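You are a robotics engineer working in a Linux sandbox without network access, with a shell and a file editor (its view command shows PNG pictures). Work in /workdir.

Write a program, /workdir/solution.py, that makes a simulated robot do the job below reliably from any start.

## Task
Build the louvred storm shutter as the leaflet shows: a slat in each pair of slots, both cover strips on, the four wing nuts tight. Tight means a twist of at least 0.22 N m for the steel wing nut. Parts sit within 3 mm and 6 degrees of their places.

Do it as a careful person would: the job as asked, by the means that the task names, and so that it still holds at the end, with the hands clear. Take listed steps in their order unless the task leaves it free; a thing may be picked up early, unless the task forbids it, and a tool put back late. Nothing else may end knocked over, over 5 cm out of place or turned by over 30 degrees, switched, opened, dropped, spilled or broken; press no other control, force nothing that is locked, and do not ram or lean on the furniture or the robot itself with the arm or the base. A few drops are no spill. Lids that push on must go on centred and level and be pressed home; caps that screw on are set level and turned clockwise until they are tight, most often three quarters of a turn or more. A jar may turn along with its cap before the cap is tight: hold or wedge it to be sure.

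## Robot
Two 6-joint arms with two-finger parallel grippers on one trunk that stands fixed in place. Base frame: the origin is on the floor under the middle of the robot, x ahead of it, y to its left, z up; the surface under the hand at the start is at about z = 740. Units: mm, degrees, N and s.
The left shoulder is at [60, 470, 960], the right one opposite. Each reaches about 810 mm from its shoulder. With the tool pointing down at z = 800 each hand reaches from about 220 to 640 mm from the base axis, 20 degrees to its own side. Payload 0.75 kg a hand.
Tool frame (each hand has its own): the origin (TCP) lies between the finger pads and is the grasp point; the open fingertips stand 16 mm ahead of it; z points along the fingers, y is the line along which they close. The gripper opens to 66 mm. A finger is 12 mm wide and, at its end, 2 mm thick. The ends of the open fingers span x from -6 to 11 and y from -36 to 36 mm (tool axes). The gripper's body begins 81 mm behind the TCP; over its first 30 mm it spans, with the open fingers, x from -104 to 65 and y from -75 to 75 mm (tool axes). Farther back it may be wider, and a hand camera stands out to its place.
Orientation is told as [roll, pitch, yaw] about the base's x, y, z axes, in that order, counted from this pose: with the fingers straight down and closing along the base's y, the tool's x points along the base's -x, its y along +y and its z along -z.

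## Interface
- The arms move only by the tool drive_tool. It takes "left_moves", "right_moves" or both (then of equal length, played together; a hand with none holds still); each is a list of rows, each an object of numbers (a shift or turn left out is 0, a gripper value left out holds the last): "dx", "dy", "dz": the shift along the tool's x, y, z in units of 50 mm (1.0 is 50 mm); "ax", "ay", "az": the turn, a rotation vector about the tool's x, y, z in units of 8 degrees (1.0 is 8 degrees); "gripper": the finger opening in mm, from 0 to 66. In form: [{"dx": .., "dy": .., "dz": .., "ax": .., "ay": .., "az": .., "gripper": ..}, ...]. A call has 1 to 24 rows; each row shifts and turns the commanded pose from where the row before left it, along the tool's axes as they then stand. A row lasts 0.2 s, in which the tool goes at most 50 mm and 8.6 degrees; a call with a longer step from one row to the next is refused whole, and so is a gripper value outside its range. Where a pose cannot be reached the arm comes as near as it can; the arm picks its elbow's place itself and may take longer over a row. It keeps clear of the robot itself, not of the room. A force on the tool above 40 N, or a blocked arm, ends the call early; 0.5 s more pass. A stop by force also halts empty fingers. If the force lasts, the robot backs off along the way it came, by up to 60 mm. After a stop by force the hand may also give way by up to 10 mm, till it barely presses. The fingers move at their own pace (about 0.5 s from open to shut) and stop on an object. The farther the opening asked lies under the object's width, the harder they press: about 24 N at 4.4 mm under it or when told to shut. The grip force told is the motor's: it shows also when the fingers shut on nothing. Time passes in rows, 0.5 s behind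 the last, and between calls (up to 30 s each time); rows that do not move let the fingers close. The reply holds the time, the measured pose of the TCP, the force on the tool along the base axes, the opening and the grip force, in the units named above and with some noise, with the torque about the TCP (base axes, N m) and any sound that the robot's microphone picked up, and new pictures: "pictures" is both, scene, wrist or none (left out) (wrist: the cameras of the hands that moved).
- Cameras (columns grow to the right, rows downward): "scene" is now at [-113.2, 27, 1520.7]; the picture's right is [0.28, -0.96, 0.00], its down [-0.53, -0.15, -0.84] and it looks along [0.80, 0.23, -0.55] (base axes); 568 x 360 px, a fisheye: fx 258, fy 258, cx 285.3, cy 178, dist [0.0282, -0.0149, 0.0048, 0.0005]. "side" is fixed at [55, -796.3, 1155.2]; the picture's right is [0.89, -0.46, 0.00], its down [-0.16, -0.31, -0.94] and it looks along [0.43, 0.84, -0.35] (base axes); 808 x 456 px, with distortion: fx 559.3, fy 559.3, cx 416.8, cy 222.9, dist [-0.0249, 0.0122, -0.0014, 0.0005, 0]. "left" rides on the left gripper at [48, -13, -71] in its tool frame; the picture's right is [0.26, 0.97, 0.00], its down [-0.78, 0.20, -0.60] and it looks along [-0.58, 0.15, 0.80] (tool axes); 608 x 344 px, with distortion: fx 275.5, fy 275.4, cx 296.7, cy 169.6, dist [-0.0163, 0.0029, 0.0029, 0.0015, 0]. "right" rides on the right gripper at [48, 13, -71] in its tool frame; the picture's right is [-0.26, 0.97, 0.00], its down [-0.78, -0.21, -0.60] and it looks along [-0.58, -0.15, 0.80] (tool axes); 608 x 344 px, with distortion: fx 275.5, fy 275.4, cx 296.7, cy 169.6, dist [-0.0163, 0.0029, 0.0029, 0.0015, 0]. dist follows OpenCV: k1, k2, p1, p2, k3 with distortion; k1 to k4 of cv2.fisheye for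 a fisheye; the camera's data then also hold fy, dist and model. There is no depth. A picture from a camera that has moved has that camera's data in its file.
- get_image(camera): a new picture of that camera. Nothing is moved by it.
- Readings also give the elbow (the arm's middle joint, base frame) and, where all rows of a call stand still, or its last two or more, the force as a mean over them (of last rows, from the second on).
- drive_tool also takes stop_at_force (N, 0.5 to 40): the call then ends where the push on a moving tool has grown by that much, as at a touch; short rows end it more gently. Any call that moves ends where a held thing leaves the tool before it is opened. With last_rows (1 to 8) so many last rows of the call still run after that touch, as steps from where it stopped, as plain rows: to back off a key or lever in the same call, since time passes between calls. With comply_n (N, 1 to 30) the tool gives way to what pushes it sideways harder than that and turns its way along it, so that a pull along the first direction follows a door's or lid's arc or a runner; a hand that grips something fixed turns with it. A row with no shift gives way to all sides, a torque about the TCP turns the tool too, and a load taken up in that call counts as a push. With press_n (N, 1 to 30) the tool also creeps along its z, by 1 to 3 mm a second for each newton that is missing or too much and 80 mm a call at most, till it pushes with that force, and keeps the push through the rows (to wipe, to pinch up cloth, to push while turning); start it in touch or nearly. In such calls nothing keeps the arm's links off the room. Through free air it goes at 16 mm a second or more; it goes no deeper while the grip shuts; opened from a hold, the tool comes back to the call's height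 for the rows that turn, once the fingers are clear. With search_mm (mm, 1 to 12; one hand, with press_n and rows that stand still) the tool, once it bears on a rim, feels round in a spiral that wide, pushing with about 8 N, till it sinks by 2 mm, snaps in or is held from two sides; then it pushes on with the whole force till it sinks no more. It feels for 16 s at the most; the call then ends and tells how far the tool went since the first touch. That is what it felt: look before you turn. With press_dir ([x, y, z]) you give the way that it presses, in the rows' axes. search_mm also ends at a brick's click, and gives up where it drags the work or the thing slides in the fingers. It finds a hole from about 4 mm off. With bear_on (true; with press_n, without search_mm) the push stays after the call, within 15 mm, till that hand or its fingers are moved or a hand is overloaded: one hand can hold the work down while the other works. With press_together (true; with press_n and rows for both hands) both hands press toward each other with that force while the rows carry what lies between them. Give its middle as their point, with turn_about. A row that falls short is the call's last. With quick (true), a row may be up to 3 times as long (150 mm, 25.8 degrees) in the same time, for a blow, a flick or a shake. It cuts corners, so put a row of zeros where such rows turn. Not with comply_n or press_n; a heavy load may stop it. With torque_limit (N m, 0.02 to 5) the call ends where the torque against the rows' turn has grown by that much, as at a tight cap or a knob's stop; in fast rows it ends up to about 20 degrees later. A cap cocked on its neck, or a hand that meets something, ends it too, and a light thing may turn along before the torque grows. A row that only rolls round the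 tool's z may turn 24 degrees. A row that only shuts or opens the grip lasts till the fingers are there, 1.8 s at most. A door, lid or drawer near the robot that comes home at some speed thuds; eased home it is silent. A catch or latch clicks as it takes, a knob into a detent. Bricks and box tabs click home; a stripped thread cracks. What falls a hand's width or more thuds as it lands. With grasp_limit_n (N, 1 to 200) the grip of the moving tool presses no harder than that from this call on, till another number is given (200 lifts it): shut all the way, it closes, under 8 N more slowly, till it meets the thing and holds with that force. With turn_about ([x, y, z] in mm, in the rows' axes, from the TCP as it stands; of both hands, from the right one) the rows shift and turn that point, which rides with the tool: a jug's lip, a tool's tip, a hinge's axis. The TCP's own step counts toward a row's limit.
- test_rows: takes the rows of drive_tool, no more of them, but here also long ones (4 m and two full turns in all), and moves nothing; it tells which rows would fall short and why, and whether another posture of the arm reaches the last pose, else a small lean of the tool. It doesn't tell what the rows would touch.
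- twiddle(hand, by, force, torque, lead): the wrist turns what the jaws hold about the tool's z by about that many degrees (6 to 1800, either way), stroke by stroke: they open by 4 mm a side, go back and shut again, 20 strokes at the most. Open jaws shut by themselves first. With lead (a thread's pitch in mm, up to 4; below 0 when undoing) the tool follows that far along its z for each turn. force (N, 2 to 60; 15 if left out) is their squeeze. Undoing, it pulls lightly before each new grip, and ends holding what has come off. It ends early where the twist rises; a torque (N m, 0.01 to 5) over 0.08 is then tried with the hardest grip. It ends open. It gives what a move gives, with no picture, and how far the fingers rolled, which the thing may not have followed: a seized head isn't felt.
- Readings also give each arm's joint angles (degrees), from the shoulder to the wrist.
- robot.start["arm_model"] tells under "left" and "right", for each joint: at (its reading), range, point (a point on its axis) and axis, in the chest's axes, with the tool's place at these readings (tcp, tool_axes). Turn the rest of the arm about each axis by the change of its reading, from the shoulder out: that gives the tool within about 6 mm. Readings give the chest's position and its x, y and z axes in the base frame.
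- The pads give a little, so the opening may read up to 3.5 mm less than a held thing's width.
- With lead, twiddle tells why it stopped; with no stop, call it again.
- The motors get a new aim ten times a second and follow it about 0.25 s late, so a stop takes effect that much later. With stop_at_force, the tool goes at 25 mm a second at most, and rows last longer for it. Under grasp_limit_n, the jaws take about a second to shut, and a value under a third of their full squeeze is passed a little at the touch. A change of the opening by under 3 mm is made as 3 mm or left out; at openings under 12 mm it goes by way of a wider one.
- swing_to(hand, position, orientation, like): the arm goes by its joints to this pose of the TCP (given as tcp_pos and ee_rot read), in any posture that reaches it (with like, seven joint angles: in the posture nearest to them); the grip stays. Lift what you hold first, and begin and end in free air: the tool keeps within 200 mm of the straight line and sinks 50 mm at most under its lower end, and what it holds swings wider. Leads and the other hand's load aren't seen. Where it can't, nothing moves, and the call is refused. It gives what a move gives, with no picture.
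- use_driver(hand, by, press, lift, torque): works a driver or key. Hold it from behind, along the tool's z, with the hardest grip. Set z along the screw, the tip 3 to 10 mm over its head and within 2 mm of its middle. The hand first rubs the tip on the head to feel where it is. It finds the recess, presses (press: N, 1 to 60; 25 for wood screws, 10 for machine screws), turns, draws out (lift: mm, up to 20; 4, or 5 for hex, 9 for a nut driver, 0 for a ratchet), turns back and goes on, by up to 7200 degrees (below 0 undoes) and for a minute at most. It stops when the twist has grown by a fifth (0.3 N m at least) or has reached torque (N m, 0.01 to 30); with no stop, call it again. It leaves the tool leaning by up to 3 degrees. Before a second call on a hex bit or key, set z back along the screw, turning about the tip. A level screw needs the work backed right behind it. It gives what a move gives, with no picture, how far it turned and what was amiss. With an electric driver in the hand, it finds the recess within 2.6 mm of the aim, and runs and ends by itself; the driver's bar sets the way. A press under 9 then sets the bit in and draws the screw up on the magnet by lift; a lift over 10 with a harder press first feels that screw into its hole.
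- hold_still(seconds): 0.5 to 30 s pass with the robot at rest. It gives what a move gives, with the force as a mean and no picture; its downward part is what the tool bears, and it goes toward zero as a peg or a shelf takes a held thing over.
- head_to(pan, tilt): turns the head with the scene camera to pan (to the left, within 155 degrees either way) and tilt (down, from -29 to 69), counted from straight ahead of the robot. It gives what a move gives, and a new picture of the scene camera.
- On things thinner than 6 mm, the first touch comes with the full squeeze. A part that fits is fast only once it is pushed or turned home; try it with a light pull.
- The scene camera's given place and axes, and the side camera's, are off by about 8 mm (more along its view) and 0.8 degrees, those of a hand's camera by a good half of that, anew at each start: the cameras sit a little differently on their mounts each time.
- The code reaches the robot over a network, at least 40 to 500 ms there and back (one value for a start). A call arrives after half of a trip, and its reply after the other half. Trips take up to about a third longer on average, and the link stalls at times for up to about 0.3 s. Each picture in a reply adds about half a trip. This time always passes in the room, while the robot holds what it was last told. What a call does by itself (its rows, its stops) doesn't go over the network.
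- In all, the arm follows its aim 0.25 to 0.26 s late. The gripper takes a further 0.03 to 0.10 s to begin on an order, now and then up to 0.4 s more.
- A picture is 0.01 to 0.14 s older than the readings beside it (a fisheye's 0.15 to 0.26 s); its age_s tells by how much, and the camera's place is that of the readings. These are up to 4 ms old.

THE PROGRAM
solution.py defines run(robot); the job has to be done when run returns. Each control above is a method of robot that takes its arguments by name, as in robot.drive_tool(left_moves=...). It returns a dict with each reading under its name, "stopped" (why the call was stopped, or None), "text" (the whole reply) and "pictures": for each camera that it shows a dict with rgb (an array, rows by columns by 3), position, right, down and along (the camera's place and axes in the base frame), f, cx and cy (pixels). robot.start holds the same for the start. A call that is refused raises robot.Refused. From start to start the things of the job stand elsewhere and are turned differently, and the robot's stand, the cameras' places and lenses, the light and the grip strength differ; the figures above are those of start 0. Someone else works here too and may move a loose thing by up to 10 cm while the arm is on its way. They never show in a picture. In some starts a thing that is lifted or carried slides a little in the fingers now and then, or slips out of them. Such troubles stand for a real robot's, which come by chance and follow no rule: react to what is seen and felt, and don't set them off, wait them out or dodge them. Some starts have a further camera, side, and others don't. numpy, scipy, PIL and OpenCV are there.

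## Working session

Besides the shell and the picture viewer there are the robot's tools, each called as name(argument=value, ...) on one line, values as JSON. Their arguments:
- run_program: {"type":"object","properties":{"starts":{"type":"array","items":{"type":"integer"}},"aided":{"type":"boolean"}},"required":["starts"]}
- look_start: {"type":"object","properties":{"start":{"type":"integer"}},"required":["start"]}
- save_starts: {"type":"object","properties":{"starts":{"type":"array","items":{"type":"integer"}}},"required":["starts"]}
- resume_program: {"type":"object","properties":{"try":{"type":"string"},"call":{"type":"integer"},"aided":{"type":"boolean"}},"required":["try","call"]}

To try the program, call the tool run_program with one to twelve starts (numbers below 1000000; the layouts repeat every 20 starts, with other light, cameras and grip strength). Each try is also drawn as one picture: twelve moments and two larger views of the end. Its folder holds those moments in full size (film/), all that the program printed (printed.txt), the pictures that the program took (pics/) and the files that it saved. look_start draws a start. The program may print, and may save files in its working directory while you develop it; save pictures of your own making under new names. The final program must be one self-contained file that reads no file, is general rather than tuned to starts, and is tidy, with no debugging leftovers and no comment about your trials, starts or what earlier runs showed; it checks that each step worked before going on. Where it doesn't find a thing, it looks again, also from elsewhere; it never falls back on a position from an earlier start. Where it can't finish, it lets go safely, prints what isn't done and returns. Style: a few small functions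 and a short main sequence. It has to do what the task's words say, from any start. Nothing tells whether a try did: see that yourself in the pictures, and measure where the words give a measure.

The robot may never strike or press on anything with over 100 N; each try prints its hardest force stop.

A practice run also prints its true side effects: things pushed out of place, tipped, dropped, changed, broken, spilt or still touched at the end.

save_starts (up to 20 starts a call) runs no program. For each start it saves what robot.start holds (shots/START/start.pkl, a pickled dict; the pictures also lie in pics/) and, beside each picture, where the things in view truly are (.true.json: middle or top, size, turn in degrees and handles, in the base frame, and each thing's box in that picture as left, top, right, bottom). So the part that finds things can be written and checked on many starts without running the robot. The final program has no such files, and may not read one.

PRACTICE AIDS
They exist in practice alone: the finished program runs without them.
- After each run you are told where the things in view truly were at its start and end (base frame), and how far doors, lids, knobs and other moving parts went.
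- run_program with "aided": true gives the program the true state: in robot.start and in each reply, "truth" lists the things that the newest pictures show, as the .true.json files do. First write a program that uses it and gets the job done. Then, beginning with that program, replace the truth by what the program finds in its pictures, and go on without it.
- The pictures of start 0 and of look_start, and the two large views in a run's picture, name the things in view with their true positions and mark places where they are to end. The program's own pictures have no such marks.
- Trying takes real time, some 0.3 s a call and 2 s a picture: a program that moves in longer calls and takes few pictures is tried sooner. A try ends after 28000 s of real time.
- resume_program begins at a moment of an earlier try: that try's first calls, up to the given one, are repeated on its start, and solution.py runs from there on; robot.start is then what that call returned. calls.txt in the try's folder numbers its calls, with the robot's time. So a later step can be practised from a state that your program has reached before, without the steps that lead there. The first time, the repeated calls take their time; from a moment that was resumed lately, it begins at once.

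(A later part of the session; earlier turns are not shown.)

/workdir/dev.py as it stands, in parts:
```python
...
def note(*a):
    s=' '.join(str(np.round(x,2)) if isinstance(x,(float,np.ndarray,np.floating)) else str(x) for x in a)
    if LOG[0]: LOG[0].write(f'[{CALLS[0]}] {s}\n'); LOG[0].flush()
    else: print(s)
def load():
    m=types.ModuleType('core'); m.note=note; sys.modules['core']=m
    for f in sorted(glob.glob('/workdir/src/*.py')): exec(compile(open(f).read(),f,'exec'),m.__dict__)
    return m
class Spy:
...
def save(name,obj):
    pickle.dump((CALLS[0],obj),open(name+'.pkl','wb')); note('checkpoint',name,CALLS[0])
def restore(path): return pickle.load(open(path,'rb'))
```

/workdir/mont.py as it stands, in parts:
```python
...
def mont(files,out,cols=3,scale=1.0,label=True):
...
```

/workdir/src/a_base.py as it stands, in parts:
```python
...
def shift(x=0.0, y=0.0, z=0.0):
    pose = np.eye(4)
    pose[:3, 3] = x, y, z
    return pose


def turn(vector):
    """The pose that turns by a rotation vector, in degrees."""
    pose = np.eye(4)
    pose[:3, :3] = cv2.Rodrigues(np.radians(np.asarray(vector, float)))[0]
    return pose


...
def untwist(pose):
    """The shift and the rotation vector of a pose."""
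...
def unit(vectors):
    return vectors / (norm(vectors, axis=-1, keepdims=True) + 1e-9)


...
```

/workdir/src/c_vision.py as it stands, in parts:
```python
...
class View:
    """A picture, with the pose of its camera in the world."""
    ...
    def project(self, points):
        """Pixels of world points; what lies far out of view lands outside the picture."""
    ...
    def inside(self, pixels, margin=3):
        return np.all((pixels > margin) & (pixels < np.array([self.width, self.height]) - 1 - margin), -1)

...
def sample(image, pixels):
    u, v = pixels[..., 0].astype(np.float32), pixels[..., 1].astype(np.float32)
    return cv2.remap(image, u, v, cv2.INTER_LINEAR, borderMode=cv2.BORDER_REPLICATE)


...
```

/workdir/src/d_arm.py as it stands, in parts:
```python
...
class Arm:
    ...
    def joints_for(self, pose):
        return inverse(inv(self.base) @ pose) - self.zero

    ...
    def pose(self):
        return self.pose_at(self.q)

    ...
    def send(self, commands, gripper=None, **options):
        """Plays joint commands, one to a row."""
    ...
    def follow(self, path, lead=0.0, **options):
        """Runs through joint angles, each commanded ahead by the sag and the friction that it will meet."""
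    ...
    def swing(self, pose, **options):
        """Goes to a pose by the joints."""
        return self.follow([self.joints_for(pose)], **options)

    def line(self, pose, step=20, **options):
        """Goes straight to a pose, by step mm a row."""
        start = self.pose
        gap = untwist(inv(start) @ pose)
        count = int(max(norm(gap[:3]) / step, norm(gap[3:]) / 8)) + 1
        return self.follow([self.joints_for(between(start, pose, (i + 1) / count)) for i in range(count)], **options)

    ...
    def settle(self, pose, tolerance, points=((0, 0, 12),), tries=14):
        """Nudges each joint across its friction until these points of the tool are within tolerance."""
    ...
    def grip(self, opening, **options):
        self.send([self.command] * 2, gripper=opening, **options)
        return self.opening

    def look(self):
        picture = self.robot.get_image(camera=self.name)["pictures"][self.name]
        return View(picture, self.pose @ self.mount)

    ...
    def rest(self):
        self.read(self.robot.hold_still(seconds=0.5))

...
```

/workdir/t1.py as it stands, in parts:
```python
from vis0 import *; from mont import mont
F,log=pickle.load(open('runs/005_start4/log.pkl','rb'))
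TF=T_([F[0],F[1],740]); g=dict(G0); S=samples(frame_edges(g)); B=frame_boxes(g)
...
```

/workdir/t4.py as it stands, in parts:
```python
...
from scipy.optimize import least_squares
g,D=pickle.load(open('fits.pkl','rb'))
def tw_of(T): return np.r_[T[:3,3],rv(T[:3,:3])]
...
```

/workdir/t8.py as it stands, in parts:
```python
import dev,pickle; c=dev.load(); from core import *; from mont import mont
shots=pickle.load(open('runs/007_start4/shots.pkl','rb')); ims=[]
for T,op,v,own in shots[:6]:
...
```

View /workdir/v/a.png

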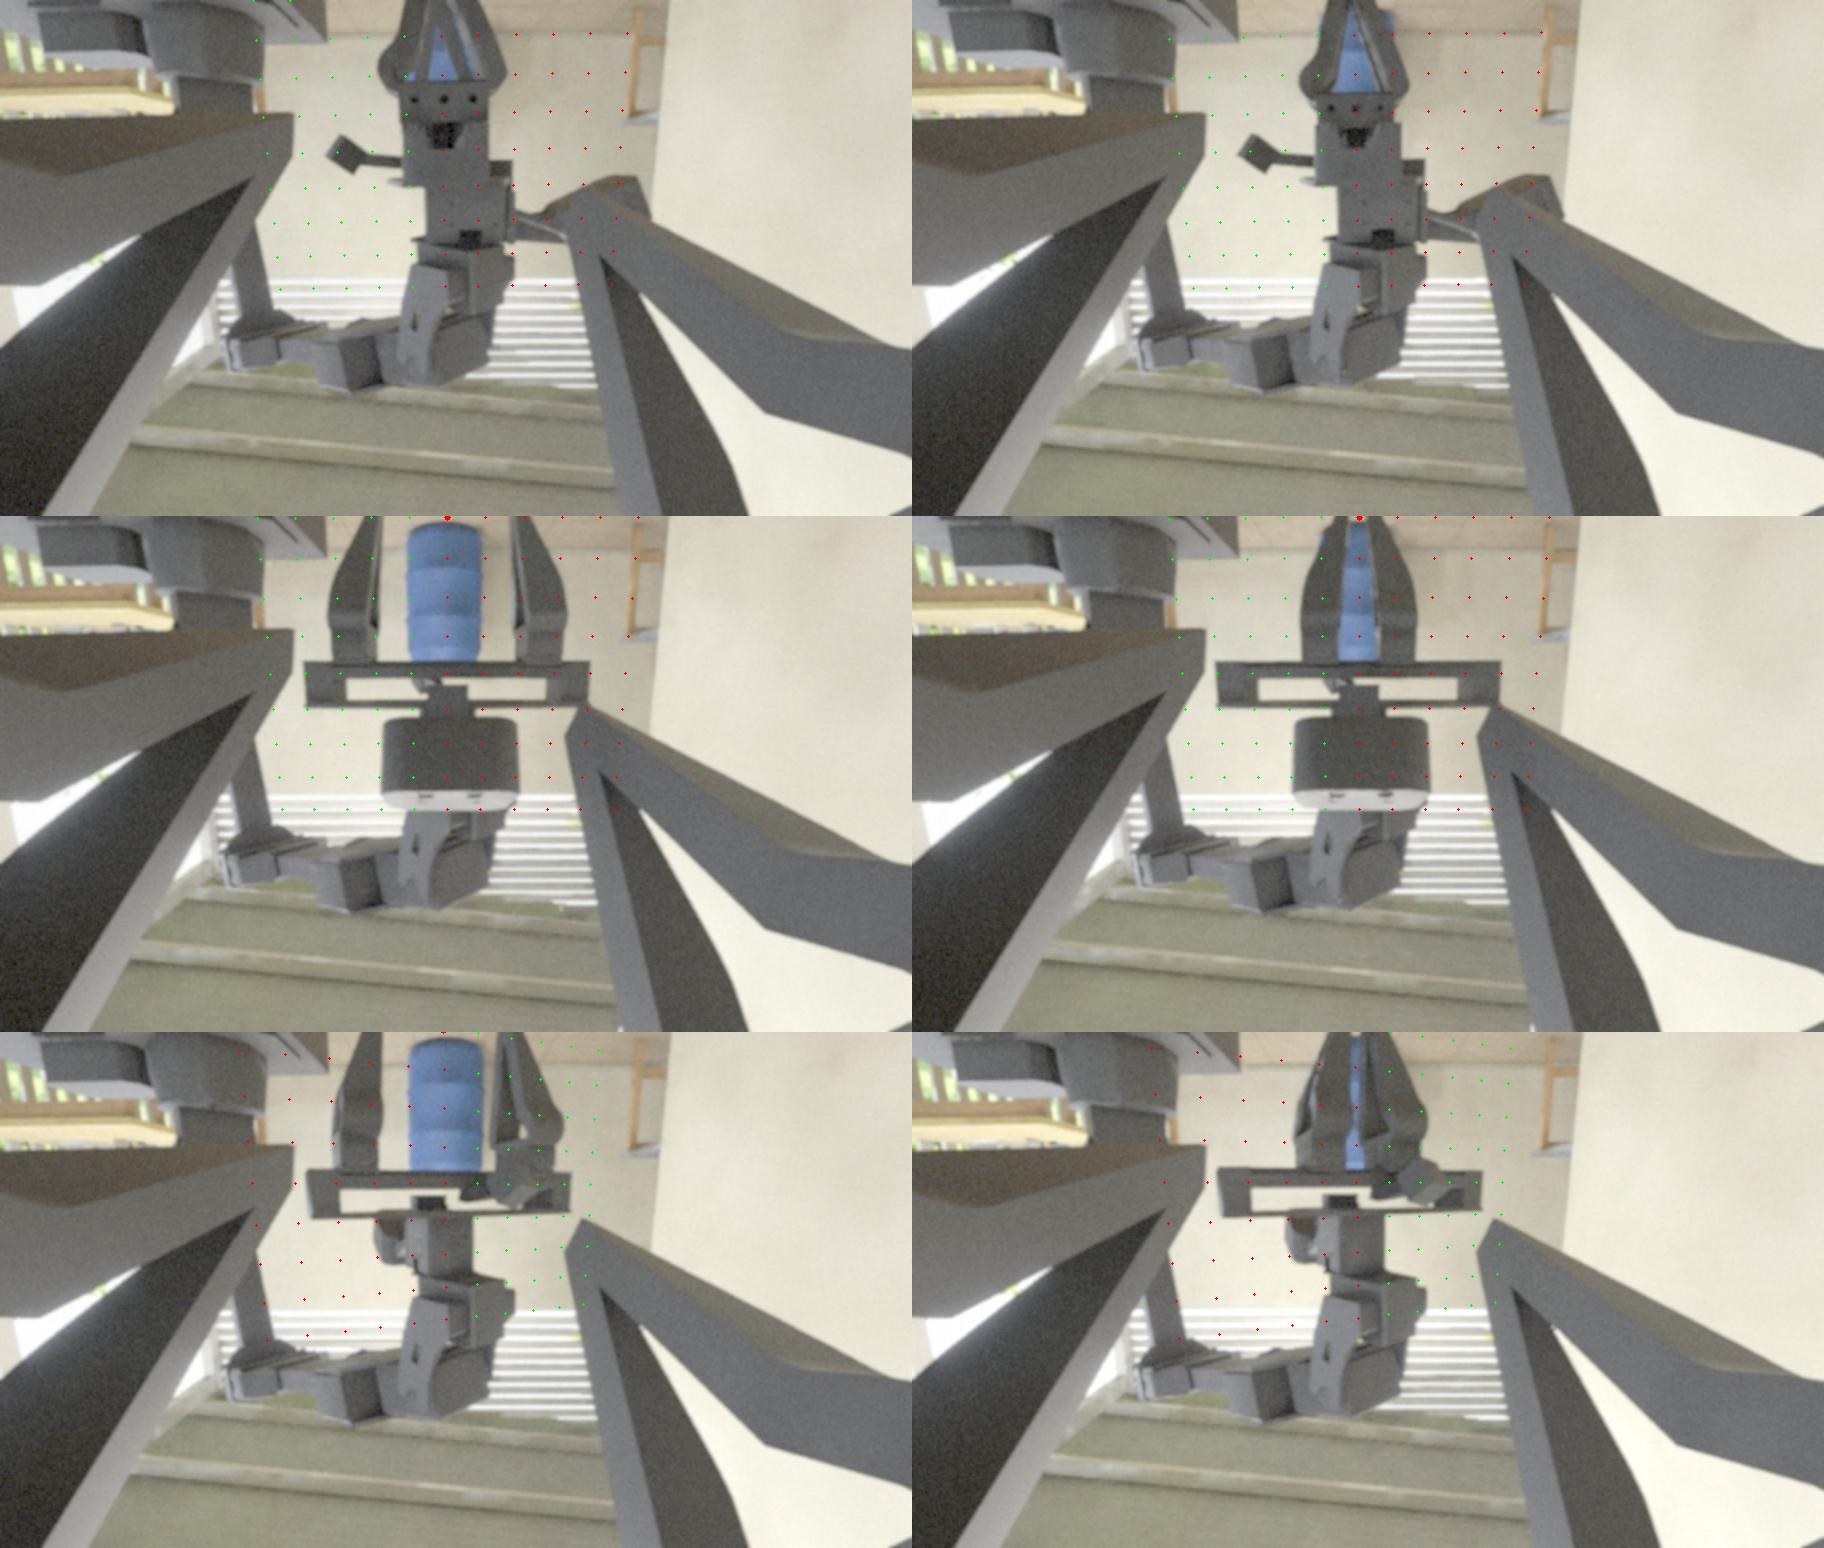

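```bash
cd /workdir; export OMP_NUM_THREADS=1 OPENBLAS_NUM_THREADS=1; cat > t9.py <<'E'
import dev,pickle; c=dev.load(); from core import *; from mont import mont
shots=pickle.load(open('runs/007_start4/shots.pkl','rb')); ims=[]
_,(F,L,R)=dev.restore('runs/007_start4/calib.pkl')
for a,lens in((R,shots[0][3].lens),(L,shots[0][2].lens)):
    v=View(lens,a.mount); print(a.mount[:3,3])
    for y in(-33,33):
        x,z=np.meshgrid(np.arange(-22,22,.1),np.arange(-30,22,.1))
        im=sample(lens['rgb'],v.project(np.stack([x,x*0+y,z],-1)))
        im=np.ascontiguousarray((255*(im[...,::-1]/150.).clip(0,1)**.6).astype(np.uint8))
        for k in range(-20,21,10): cv2.line(im,((k+22)*10,0),((k+22)*10,520),(0,0,255)); cv2.putText(im,str(k),((k+22)*10,12),0,.4,(0,0,255))
        for k in (-20,-10,0,10,16): cv2.line(im,(0,(k+30)*10),(440,(k+30)*10),(0,0,255)); cv2.putText(im,str(k),(0,(k+30)*10),0,.4,(0,0,255))
        ims.append(im)
mont(ims,'v/a.png',4)
E
python3 t9.py
```

```text
[ 47.32  11.69 -68.77]
[ 43.52  -9.5  -71.36]
```

View /workdir/v/a.png

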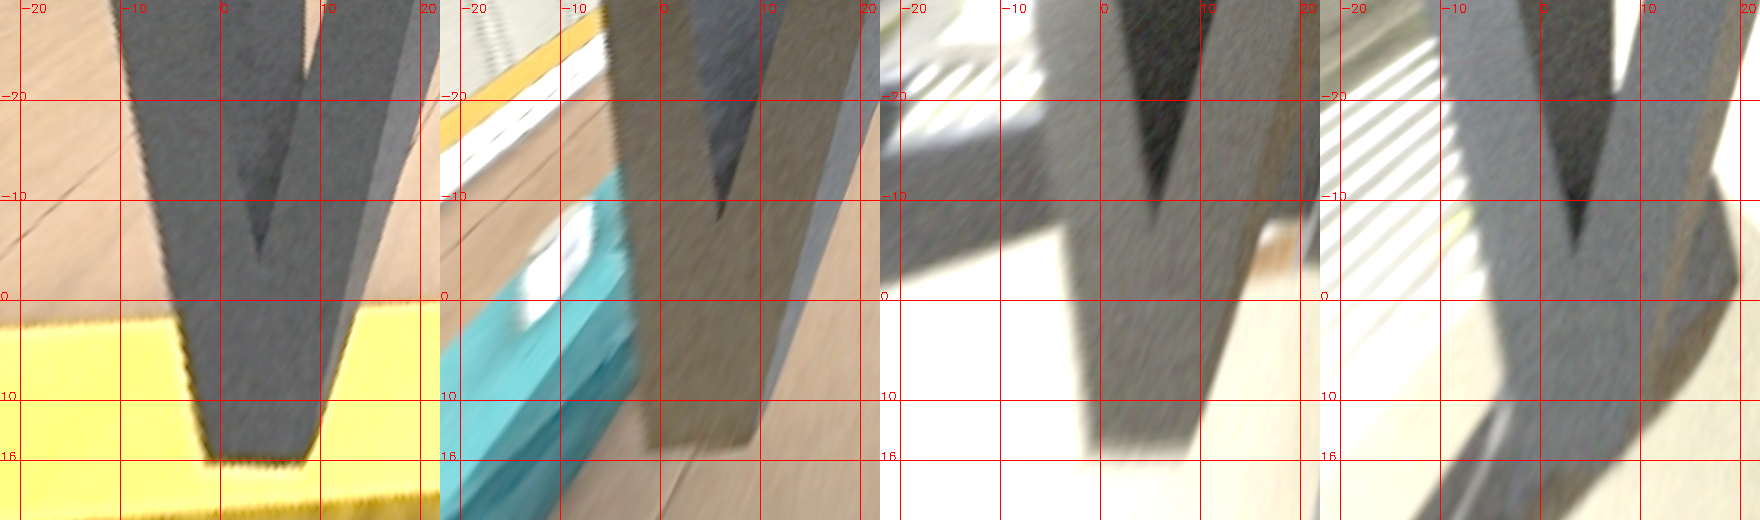

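```bash
cd /workdir; export OMP_NUM_THREADS=1 OPENBLAS_NUM_THREADS=1; cat > t10.py <<'E'
import dev,pickle; c=dev.load(); from core import *; from mont import mont
g,D=pickle.load(open('fits.pkl','rb'))
logs=pickle.load(open('runs/005_start4/log.pkl','rb'))[1]+pickle.load(open('runs/005_start0/log.pkl','rb'))[1]
V=[(View(l[3],inv(d[3])),d) for l,d in zip(logs,D) if d[6]>.7]
def gridim(im,n,step,off=(0,0),g=4):
    im=np.ascontiguousarray((255*(im[...,::-1]/220.).clip(0,1)**.7).astype(np.uint8))
    for k in range(0,im.shape[1],int(g/step)): cv2.line(im,(k,0),(k,im.shape[0]),(0,0,255)); cv2.putText(im,str(round(off[0]+k*step)),(k,10),0,.35,(0,0,255))
    for k in range(0,im.shape[0],int(g/step)): cv2.line(im,(0,k),(im.shape[1],k),(0,0,255)); cv2.putText(im,str(round(off[1]+k*step)),(0,k),0,.35,(0,0,255))
    return im
ims=[]
for sx,sy in((-1,1),(-1,-1),(1,-1)):
    P=np.array([110*sx,118*sy,64.])
    ok=[(norm(v.pose[:3,3]-P),v) for v,d in V if v.inside(v.project(P),15) and not sample(v.covered,v.project(P)[None,None])[0,0]]
    ok.sort(key=lambda x:x[0])
    for dist,v in ok[:3]:
        x,y=np.meshgrid(np.arange(-12,12,.08),np.arange(-12,12,.08))
        ims.append(gridim(sample(v.lens['rgb'],v.project(np.stack([x+P[0],y+P[1],x*0+64],-1))),0,.08,(P[0]-12,P[1]-12)))
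    e=unit((v.pose[:3,3]-P)*[1,1,0]); u=np.cross(Z,e)
    for dist,v in sorted(ok[:12],key=lambda x:unit(x[1].pose[:3,3]-P)[2])[:3]:
        e=unit((v.pose[:3,3]-P)*[1,1,0]); u=np.cross(Z,e)
        a,z=np.meshgrid(np.arange(-12,12,.08),np.arange(8,-24,-.08)[:300])
        ims.append(gridim(sample(v.lens['rgb'],v.project(P+a[...,None]*u+z[...,None]*Z)),0,.08,(-12,-72)))
mont(ims,'v/a.png',6)
E
python3 t10.py
```

```text
(no output)
```

View /workdir/v/a.png

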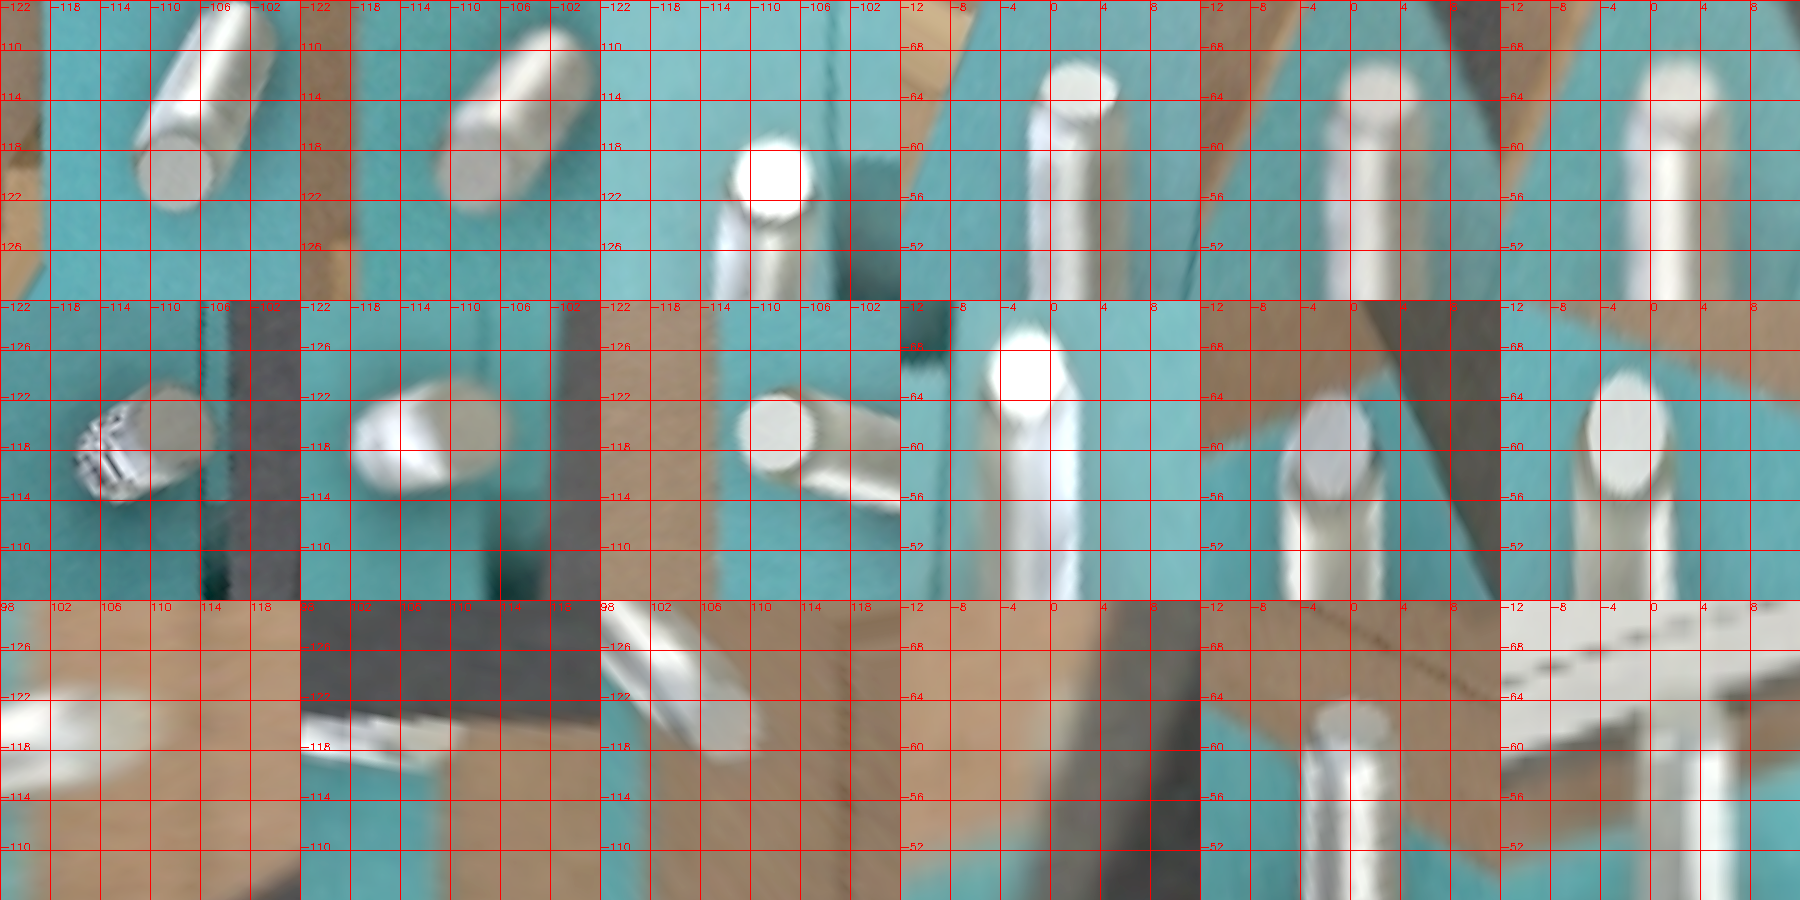

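```bash
cd /workdir; cat > solution.py <<'E'
import sys,pickle; sys.path.insert(0,'/workdir')
import dev; from dev import note
c=dev.load(); from core import *
def run(robot):
    n,(F,L,R)=dev.restore('/workdir/runs/007_start4/calib.pkl')
    robot=dev.Spy(robot,n); L.robot=R.robot=robot
    def nuts(r): return [(t['centre'],t['yaw'],t['tilt']) for t in r.get('truth',[]) if 'nut' in t['name'] and t['centre'][2]>770]
    # stiffness against the table
    T=shift(-30,-420,30)@DOWN; R.swing(shift(z=80)@T,gripper=0); R.line(T); R.settle(T,1)
    st=[]
    for d in range(0,60,4):
        R.follow([R.joints_for(shift(z=-d)@T)]); R.rest(); st.append((R.command,R.q,R.reply))
        note('push',d,R.pose[:3,3],R.command+sag(R.q)-R.q,R.reply['right_mean force'])
        if abs(R.force[2])>22: break
    R.line(shift(z=60)@T); R.grip(66)
    N=shift(85,-418,0)@turn(-67*Z); shots=[]
    for yaw,pitch,h in((0,0,40),(60,0,35),(120,0,35),(90,25,45),(0,25,45)):
        T=N@turn(yaw*Z)@shift(-10,0,h)@turn(pitch*Y)@DOWN
        R.swing(T); R.rest(); shots.append(R.look())
    G=N@shift(z=7)@DOWN@shift(-3,0,-11)
    R.swing(shift(z=30)@G,gripper=32); R.settle(shift(z=15)@G,1); R.line(G,5); note(R.settle(G,.8),untwist(inv(G)@R.pose))
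    shots.append(R.look()); note('grip',R.grip(0),R.grip_force,untwist(inv(G)@R.pose)); held=inv(R.pose)@N
    R.line(shift(z=100)@G); R.rest(); shots.append(R.look()); note(R.opening)
    S=shift(-108,-120,63.5)@turn(-60*Z)
    R.swing(shift(z=30)@S@inv(held)); R.line(shift(z=4)@S@inv(held),5); note(R.settle(shift(z=3)@S@inv(held),.6),untwist(inv(S)@R.pose@held))
    shots.append(R.look())
    dev.save('above',(F,L,R,held,S))
    for d in(0,-3,-6,-9,-12):
        R.follow([R.joints_for(shift(z=d)@S@inv(held))]); note('down',d,untwist(inv(S)@R.pose@held),R.force)
    shots.append(R.look())
    dev.save('on',(F,L,R,held,S))
    q=R.command
    for k in range(1,6):
        R.send([q+[0,0,0,0,0,(k-1)*10+5*i] for i in(1,2)]); r=robot.get_image(camera='right'); note('turn',R.q[5],untwist(inv(S)@R.pose@held),R.reply['right_moment'],nuts(r))
    pickle.dump((shots,st),open('shots.pkl','wb'))
E
```

```text
(no output)
```

resume_program(try="007_start4", call=103, aided=true)

```text
start 4: the program ran to its end; ended at 220 s after 78 calls; force stops 0; side effects: sh nut1 is still touched; picture: runs/008_start4/film.png
truly, at the start (base frame, mm): white louvre slat middle [364.0, 506.0, 772.0], turned -80.0 degrees; white louvre slat middle [368.0, 479.0, 772.0], turned -80.0 degrees; white louvre slat middle [373.0, 452.0, 772.0], turned -80.0 degrees; white louvre slat middle [378.0, 426.0, 772.0], turned -80.0 degrees; white louvre slat middle [383.0, 399.0, 772.0], turned -80.0 degrees; white louvre slat middle [388.0, 373.0, 772.0], turned -80.0 degrees; white louvre slat middle [393.0, 346.0, 772.0], turned -80.0 degrees; white louvre slat middle [397.0, 320.0, 772.0], turned -80.0 degrees; yellow cover strip middle [393.0, -199.0, 746.0], turned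 -5.0 degrees; yellow cover strip middle [474.0, -282.0, 746.0], turned 3.0 degrees; steel wing nut middle [509.0, -443.0, 750.0], turned -49.0 degrees; steel wing nut middle [475.0, -368.0, 750.0], turned 113.0 degrees; steel wing nut middle [227.0, -375.0, 750.0], turned -100.0 degrees; steel wing nut middle [223.0, -282.0, 750.0], turned -170.0 degrees; teal shutter frame middle [390.0, 50.0, 772.0], turned -90.0 degrees; wooden slat holder middle [381.0, 413.0, 751.0], turned -80.0 degrees
truly, at the end (base frame, mm): white louvre slat middle [364.0, 506.0, 772.0], turned -80.0 degrees; white louvre slat middle [368.0, 479.0, 772.0], turned -80.0 degrees; white louvre slat middle [373.0, 452.0, 772.0], turned -80.0 degrees; white louvre slat middle [378.0, 426.0, 772.0], turned -80.0 degrees; white louvre slat middle [383.0, 399.0, 772.0], turned -80.0 degrees; white louvre slat middle [388.0, 373.0, 772.0], turned -80.0 degrees; white louvre slat middle [393.0, 346.0, 772.0], turned -80.0 degrees; white louvre slat middle [397.0, 320.0, 772.0], turned -80.0 degrees; yellow cover strip middle [393.0, -199.0, 746.0], turned -5.0 degrees; yellow cover strip middle [474.0, -282.0, 746.0], turned 3.0 degrees; steel wing nut middle [509.0, -443.0, 750.0], turned -49.0 degrees; steel wing nut middle [283.0, -69.0, 813.0], turned 68.0 degrees; steel wing nut middle [227.0, -375.0, 750.0], turned -100.0 degrees; steel wing nut middle [223.0, -282.0, 750.0], turned -170.0 degrees; teal shutter frame middle [391.0, 51.0, 772.0], turned -90.0 degrees; leaflet middle [694.0, 100.0, 873.0], turned -84.0 degrees
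```

```bash
cd /workdir; ls; cat src/a_base.py src/b_parts.py src/c_vision.py
```

```text
__pycache__
crop.py
dev.py
fits.pkl
lib0.py
ls_starts.py
mont.py
pics
runs
shots
solution.py
src
start0
t1.py
t10.py
t2.py
t3.py
t4.py
t5.py
t6.py
t7.py
t8.py
t9.py
v
vis0.py
import cv2
import numpy as np
from numpy.linalg import inv, norm
from scipy.optimize import least_squares


class Failed(Exception):
    """A step did not work."""


# ---------------------------------------------------------------- geometry

X, Y, Z = np.eye(3)


def shift(x=0.0, y=0.0, z=0.0):
    pose = np.eye(4)
    pose[:3, 3] = x, y, z
    return pose


def turn(vector):
    """The pose that turns by a rotation vector, in degrees."""
    pose = np.eye(4)
    pose[:3, :3] = cv2.Rodrigues(np.radians(np.asarray(vector, float)))[0]
    return pose


def twist(six):
    return shift(*six[:3]) @ turn(six[3:])


def untwist(pose):
    """The shift and the rotation vector of a pose."""
    r = pose[:3, :3]
    sine = np.array([r[2, 1] - r[1, 2], r[0, 2] - r[2, 0], r[1, 0] - r[0, 1]]) / 2
    angle = np.arctan2(norm(sine), (np.trace(r) - 1) / 2)
    vector = sine / np.sinc(angle / np.pi) if angle < 3 else cv2.Rodrigues(r.copy())[0].ravel()
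    return np.r_[pose[:3, 3], np.degrees(vector)]


def apply(pose, points):
    return np.asarray(points, float) @ pose[:3, :3].T + pose[:3, 3]


def between(a, b, part):
    return a @ twist(untwist(inv(a) @ b) * part)


def unit(vectors):
    return vectors / (norm(vectors, axis=-1, keepdims=True) + 1e-9)


def heading(vector):
    return np.degrees(np.arctan2(vector[1], vector[0]))


def wrap(angle, period=360):
    return (angle + period / 2) % period - period / 2


def grid(low, high, step):
    axes = [np.linspace(a, b, int(np.ceil((b - a) / step)) + 1) for a, b in zip(low, high)]
    return np.stack(np.meshgrid(*axes, indexing="ij"), -1).reshape(-1, len(axes))


DOWN = turn(180 * Y)


# ---------------------------------------------------------------- the parts
# The world's origin lies on the table under the middle of the shutter frame: x ahead, y to the left, z up.

TABLE = 740
FRAME_TOP = 43.3
FRAME_BARS = [((90, -184, 0), (126, 184, FRAME_TOP)), ((-126, -184, 0), (-90, 184, FRAME_TOP)),
              ((-126, 158, 0), (126, 184, FRAME_TOP)), ((-126, -184, 0), (126, -158, FRAME_TOP))]
SLOTS = [126 - 36 * i for i in range(8)]
TEAL, WHITE, YELLOW = (-1, 0.6, 0.4), (0.3, 0.3, 0.4), (0.5, 0.5, -1)


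def frame_edges():
    top, edges = FRAME_TOP, []
    for s in (1, -1):
        edges += [((126 * s, -184, top), (126 * s, 184, top), Z, s * X), ((-126, 184 * s, top), (126, 184 * s, top), Z, s * Y),
                  ((126 * s, -140, 0), (126 * s, 140, 0), -Z, s * X), ((-80, 184 * s, 0), (80, 184 * s, 0), -Z, s * Y),
                  ((-90, 158.1 * s, top), (90, 158.1 * s, top), Z, -s * Y), ((-90, 158.1 * s, 0), (90, 158.1 * s, 0), -Z, -s * Y),
                  ((90 * s, -158, 0), (90 * s, 158, 0), -Z, -s * X)]
        tooth = 158
        for y in SLOTS:
            left, right = y - 12.7, y - 25.6
            edges += [((90 * s, tooth, top), (90 * s, left, top), Z, -s * X),
                      ((100.2 * s, left, top), (100.2 * s, right, top), Z, -s * X),
                      ((90 * s, left, top), (100.2 * s, left, top), Z, -Y)]
            tooth = right
    return edges


# ---------------------------------------------------------------- pictures


class View:
    """A picture, with the pose of its camera in the world."""

    def __init__(self, picture, pose):
        self.lens, self.pose = picture, pose
        self.rgb = cv2.GaussianBlur(picture["rgb"].astype(np.float32), (0, 0), 0.7)
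        self.height, self.width = self.rgb.shape[:2]
        soft = cv2.GaussianBlur(self.rgb, (0, 0), 1.2)
        most, least = soft.max(2), soft.min(2)
        black = ((most < 85) & (most - least < 0.3 * most + 2)).astype(np.uint8)
        block = np.ones((5, 5))
        self.covered = cv2.dilate(cv2.morphologyEx(black, cv2.MORPH_OPEN, block), block)

    def project(self, points):
        """Pixels of world points; what lies far out of view lands outside the picture."""
        p, lens, k = apply(inv(self.pose), points), self.lens, self.lens["dist"]
        x, y = (p[..., i] / np.maximum(p[..., 2], 1e-3) for i in (0, 1))
        r2 = x * x + y * y + 1e-12
        if lens["model"] == "fisheye":
            t = np.arctan(np.sqrt(r2))
            gain = t * (1 + k[0] * t**2 + k[1] * t**4 + k[2] * t**6 + k[3] * t**8) / np.sqrt(r2)
            u, v = x * gain, y * gain
        else:
            near = r2 < 4
            r2 = np.minimum(r2, 4)
            gain = 1 + k[0] * r2 + k[1] * r2**2 + k[4] * r2**3
            u = x * gain + near * (2 * k[2] * x * y + k[3] * (r2 + 2 * x * x))
            v = y * gain + near * (2 * k[3] * x * y + k[2] * (r2 + 2 * y * y))
        return np.stack([u * lens["f"] + lens["cx"], v * lens["fy"] + lens["cy"]], -1).clip(-5e3, 5e3)

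    def inside(self, pixels, margin=3):
        return np.all((pixels > margin) & (pixels < np.array([self.width, self.height]) - 1 - margin), -1)

    def from_above(self, image, low, high, z, step):
        """The image laid on the level plane z: rows run along x, columns along y."""
        x, y = np.meshgrid(np.arange(low[0], high[0], step), np.arange(low[1], high[1], step), indexing="ij")
        pixels = self.project(np.stack([x, y, np.full(x.shape, z)], -1))
        return sample(image, pixels) * self.inside(pixels, 0)


def sample(image, pixels):
    u, v = pixels[..., 0].astype(np.float32), pixels[..., 1].astype(np.float32)
    return cv2.remap(image, u, v, cv2.INTER_LINEAR, borderMode=cv2.BORDER_REPLICATE)


def told_pose(picture):
    """The camera's pose in the base frame, as the picture tells it."""
    u, _, vt = np.linalg.svd(np.c_[picture["right"], picture["down"], picture["along"]])
    pose = shift(*picture["position"])
    pose[:3, :3] = u @ vt
    return pose


def hidden(eye, points, boxes):
    """Which points a box (low corner, high corner) hides from the eye."""
    ray = points - eye + 1e-9
    result = np.zeros(len(points), bool)
    for low, high in boxes:
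        a, b = (np.add(low, 0.3) - eye) / ray, (np.add(high, -0.3) - eye) / ray
        enter, leave = np.minimum(a, b).max(1), np.maximum(a, b).min(1)
        result |= (enter < leave) & (enter < 1) & (leave > 0)
    return result


class Model:
    """A part as points on its edges, each with the edge's direction and the normals of its two faces."""

    def __init__(self, edges, boxes, colour, step=4):
        rows = []
        for a, b, *normals in np.array(edges, float):
            length = norm(b - a)
            count = max(1, round(length / step))
            trim = min(2.0, 0.3 * length) / length
            parts = np.linspace(trim, 1 - trim, count) if count > 1 else [0.5]
            rows += [[a + (b - a) * t, (b - a) / length, *unit(np.array(normals))] for t in parts]
        self.points, self.along, self.first, self.second = np.moveaxis(np.array(rows), 1, 0)
        self.boxes, self.colour = boxes, np.array(colour, np.float32)

    def visible(self, view, pose, screens=()):
        """The edge points in view, with the direction on the part that leads into their brighter face."""
        eye = apply(inv(pose), view.pose[:3, 3])
        sight = unit(eye - self.points)
        facing = np.array([(sight * n).sum(1) for n in (self.first, self.second)])
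        world = apply(pose, self.points)
        seen = (facing.max(0) > 0.1) & view.inside(view.project(world)) & ~hidden(eye, self.points, self.boxes)
        for screen_pose, boxes in screens:
            seen &= ~hidden(apply(inv(screen_pose), view.pose[:3, 3]), apply(inv(screen_pose), world), boxes)
        light = np.where(facing > 0.03, [self.first @ pose[2, :3], self.second @ pose[2, :3]], -9)
        seen &= abs(light[0] - light[1]) > 0.3
        first_wins = (light[0] > light[1])[:, None]
        own, other = np.where(first_wins, self.first, self.second), np.where(first_wins, self.second, self.first)
        return seen, own * (own * other).sum(1, keepdims=True) - other

    def match(self, view, pose, reach, screens=()):
        """Edges found within reach pixels: model points, pixels, normals, weights, and how many were sought."""
        seen, inward = self.visible(view, pose, screens)
        points = self.points[seen]
        if not len(points):
            return points, np.zeros((0, 2)), np.zeros((0, 2)), np.zeros(0), 0
        pixels = view.project(apply(pose, points))
        along = unit(view.project(apply(pose, points + 0.3 * self.along[seen])) - pixels)
        normal = along[:, ::-1] * [-1, 1]
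        normal *= np.sign(((view.project(apply(pose, points + 0.3 * inward[seen])) - pixels) * normal).sum(1))[:, None]
        steps = np.arange(-reach - 1, reach + 1.01, 0.5)
        line = pixels[:, None] + steps[:, None] * normal[:, None]
        profile = sum(sample(view.rgb, line + k * along[:, None]) for k in (-1, 0, 1)) / 3
        slope, steps = profile[:, 2:] - profile[:, :-2], steps[1:-1]
        strength = np.minimum(norm(slope, axis=2), 6 * slope @ self.colour).clip(0)
        covered = sample(view.covered, line)[:, 1:-1] > 0
        peak = (strength >= np.roll(strength, 1, 1)) & (strength > np.roll(strength, -1, 1)) & (strength > 3) & ~covered
        peak[:, [0, -1]] = False
        score = np.sqrt(strength) * peak * np.exp(-0.5 * (steps / reach) ** 2)
        row, best = np.arange(len(points)), score.argmax(1).clip(1, len(steps) - 2)
        a, b, c = (strength[row, best + k] for k in (-1, 0, 1))
        offset = steps[best] + 0.5 * np.clip(0.5 * (a - c) / np.minimum(a - 2 * b + c, -1e-6), -0.5, 0.5)
        sought = ~covered[:, len(steps) // 2]
        good = sought & (score[row, best] > 0)
        return points[good], (pixels + offset[:, None] * normal)[good], normal[good], np.minimum(b / 12, 1)[good], sought.sum()

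    def fit(self, views, pose, spread, reaches=(12, 8, 5, 3, 2.5), screens=()):
        """The pose that lays the edges on the pictures; spread is how far each of its six freedoms may be off."""
        start, prior = pose, 1 / np.square(np.asarray(spread, float) + 1e-4)
        for reach in reaches:
            matches = [self.match(view, pose, reach, screens) for view in views]
            weight = np.concatenate([m[3] for m in matches])

            def misfit(at):
                return np.concatenate([((v.project(apply(at, m[0])) - m[1]) * m[2]).sum(1) for v, m in zip(views, matches)])

            for _ in range(3):
                error = misfit(pose)
                slopes = np.stack([(misfit(pose @ twist(0.01 * e)) - error) / 0.01 for e in np.eye(6)], 1)
                weighted = slopes.T * weight / (1 + (4 * error / reach) ** 2) ** 2
                information = weighted @ slopes
                pull = weighted @ error + prior * untwist(inv(start) @ pose)
                pose = pose @ twist(-np.linalg.solve(information + np.diag(prior), pull))
        hits = int((abs(misfit(pose)) < 1).sum())
        return Fit(pose, hits, hits / max(sum(m[4] for m in matches), 20), information)

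    def outline(self, view, pose, scale):
        """The part's shape in a picture shrunk by scale."""
        mask = np.zeros((round(view.height * scale), round(view.width * scale)), np.uint8)
        for low, high in self.boxes:
            points = apply(pose, grid(low, high, 20))
            local = apply(inv(view.pose), points)
            points = points[(local[:, 2] > 10) & (abs(local[:, :2]).max(1) < 2 * local[:, 2])]
            if len(points) > 2:
                corners = np.round(((view.project(points) + 0.5) * scale - 0.5) * 16).astype(np.int32)
                cv2.fillConvexPoly(mask, cv2.convexHull(corners), 1, cv2.LINE_8, 4)
        return mask.astype(np.float32)


class Fit:
    """A fitted pose, the number and share of edge points that bear it out, and how firmly they fix it."""

    def __init__(self, pose, hits, share, information):
        self.pose, self.hits, self.share, self.information = pose, hits, share, information
```

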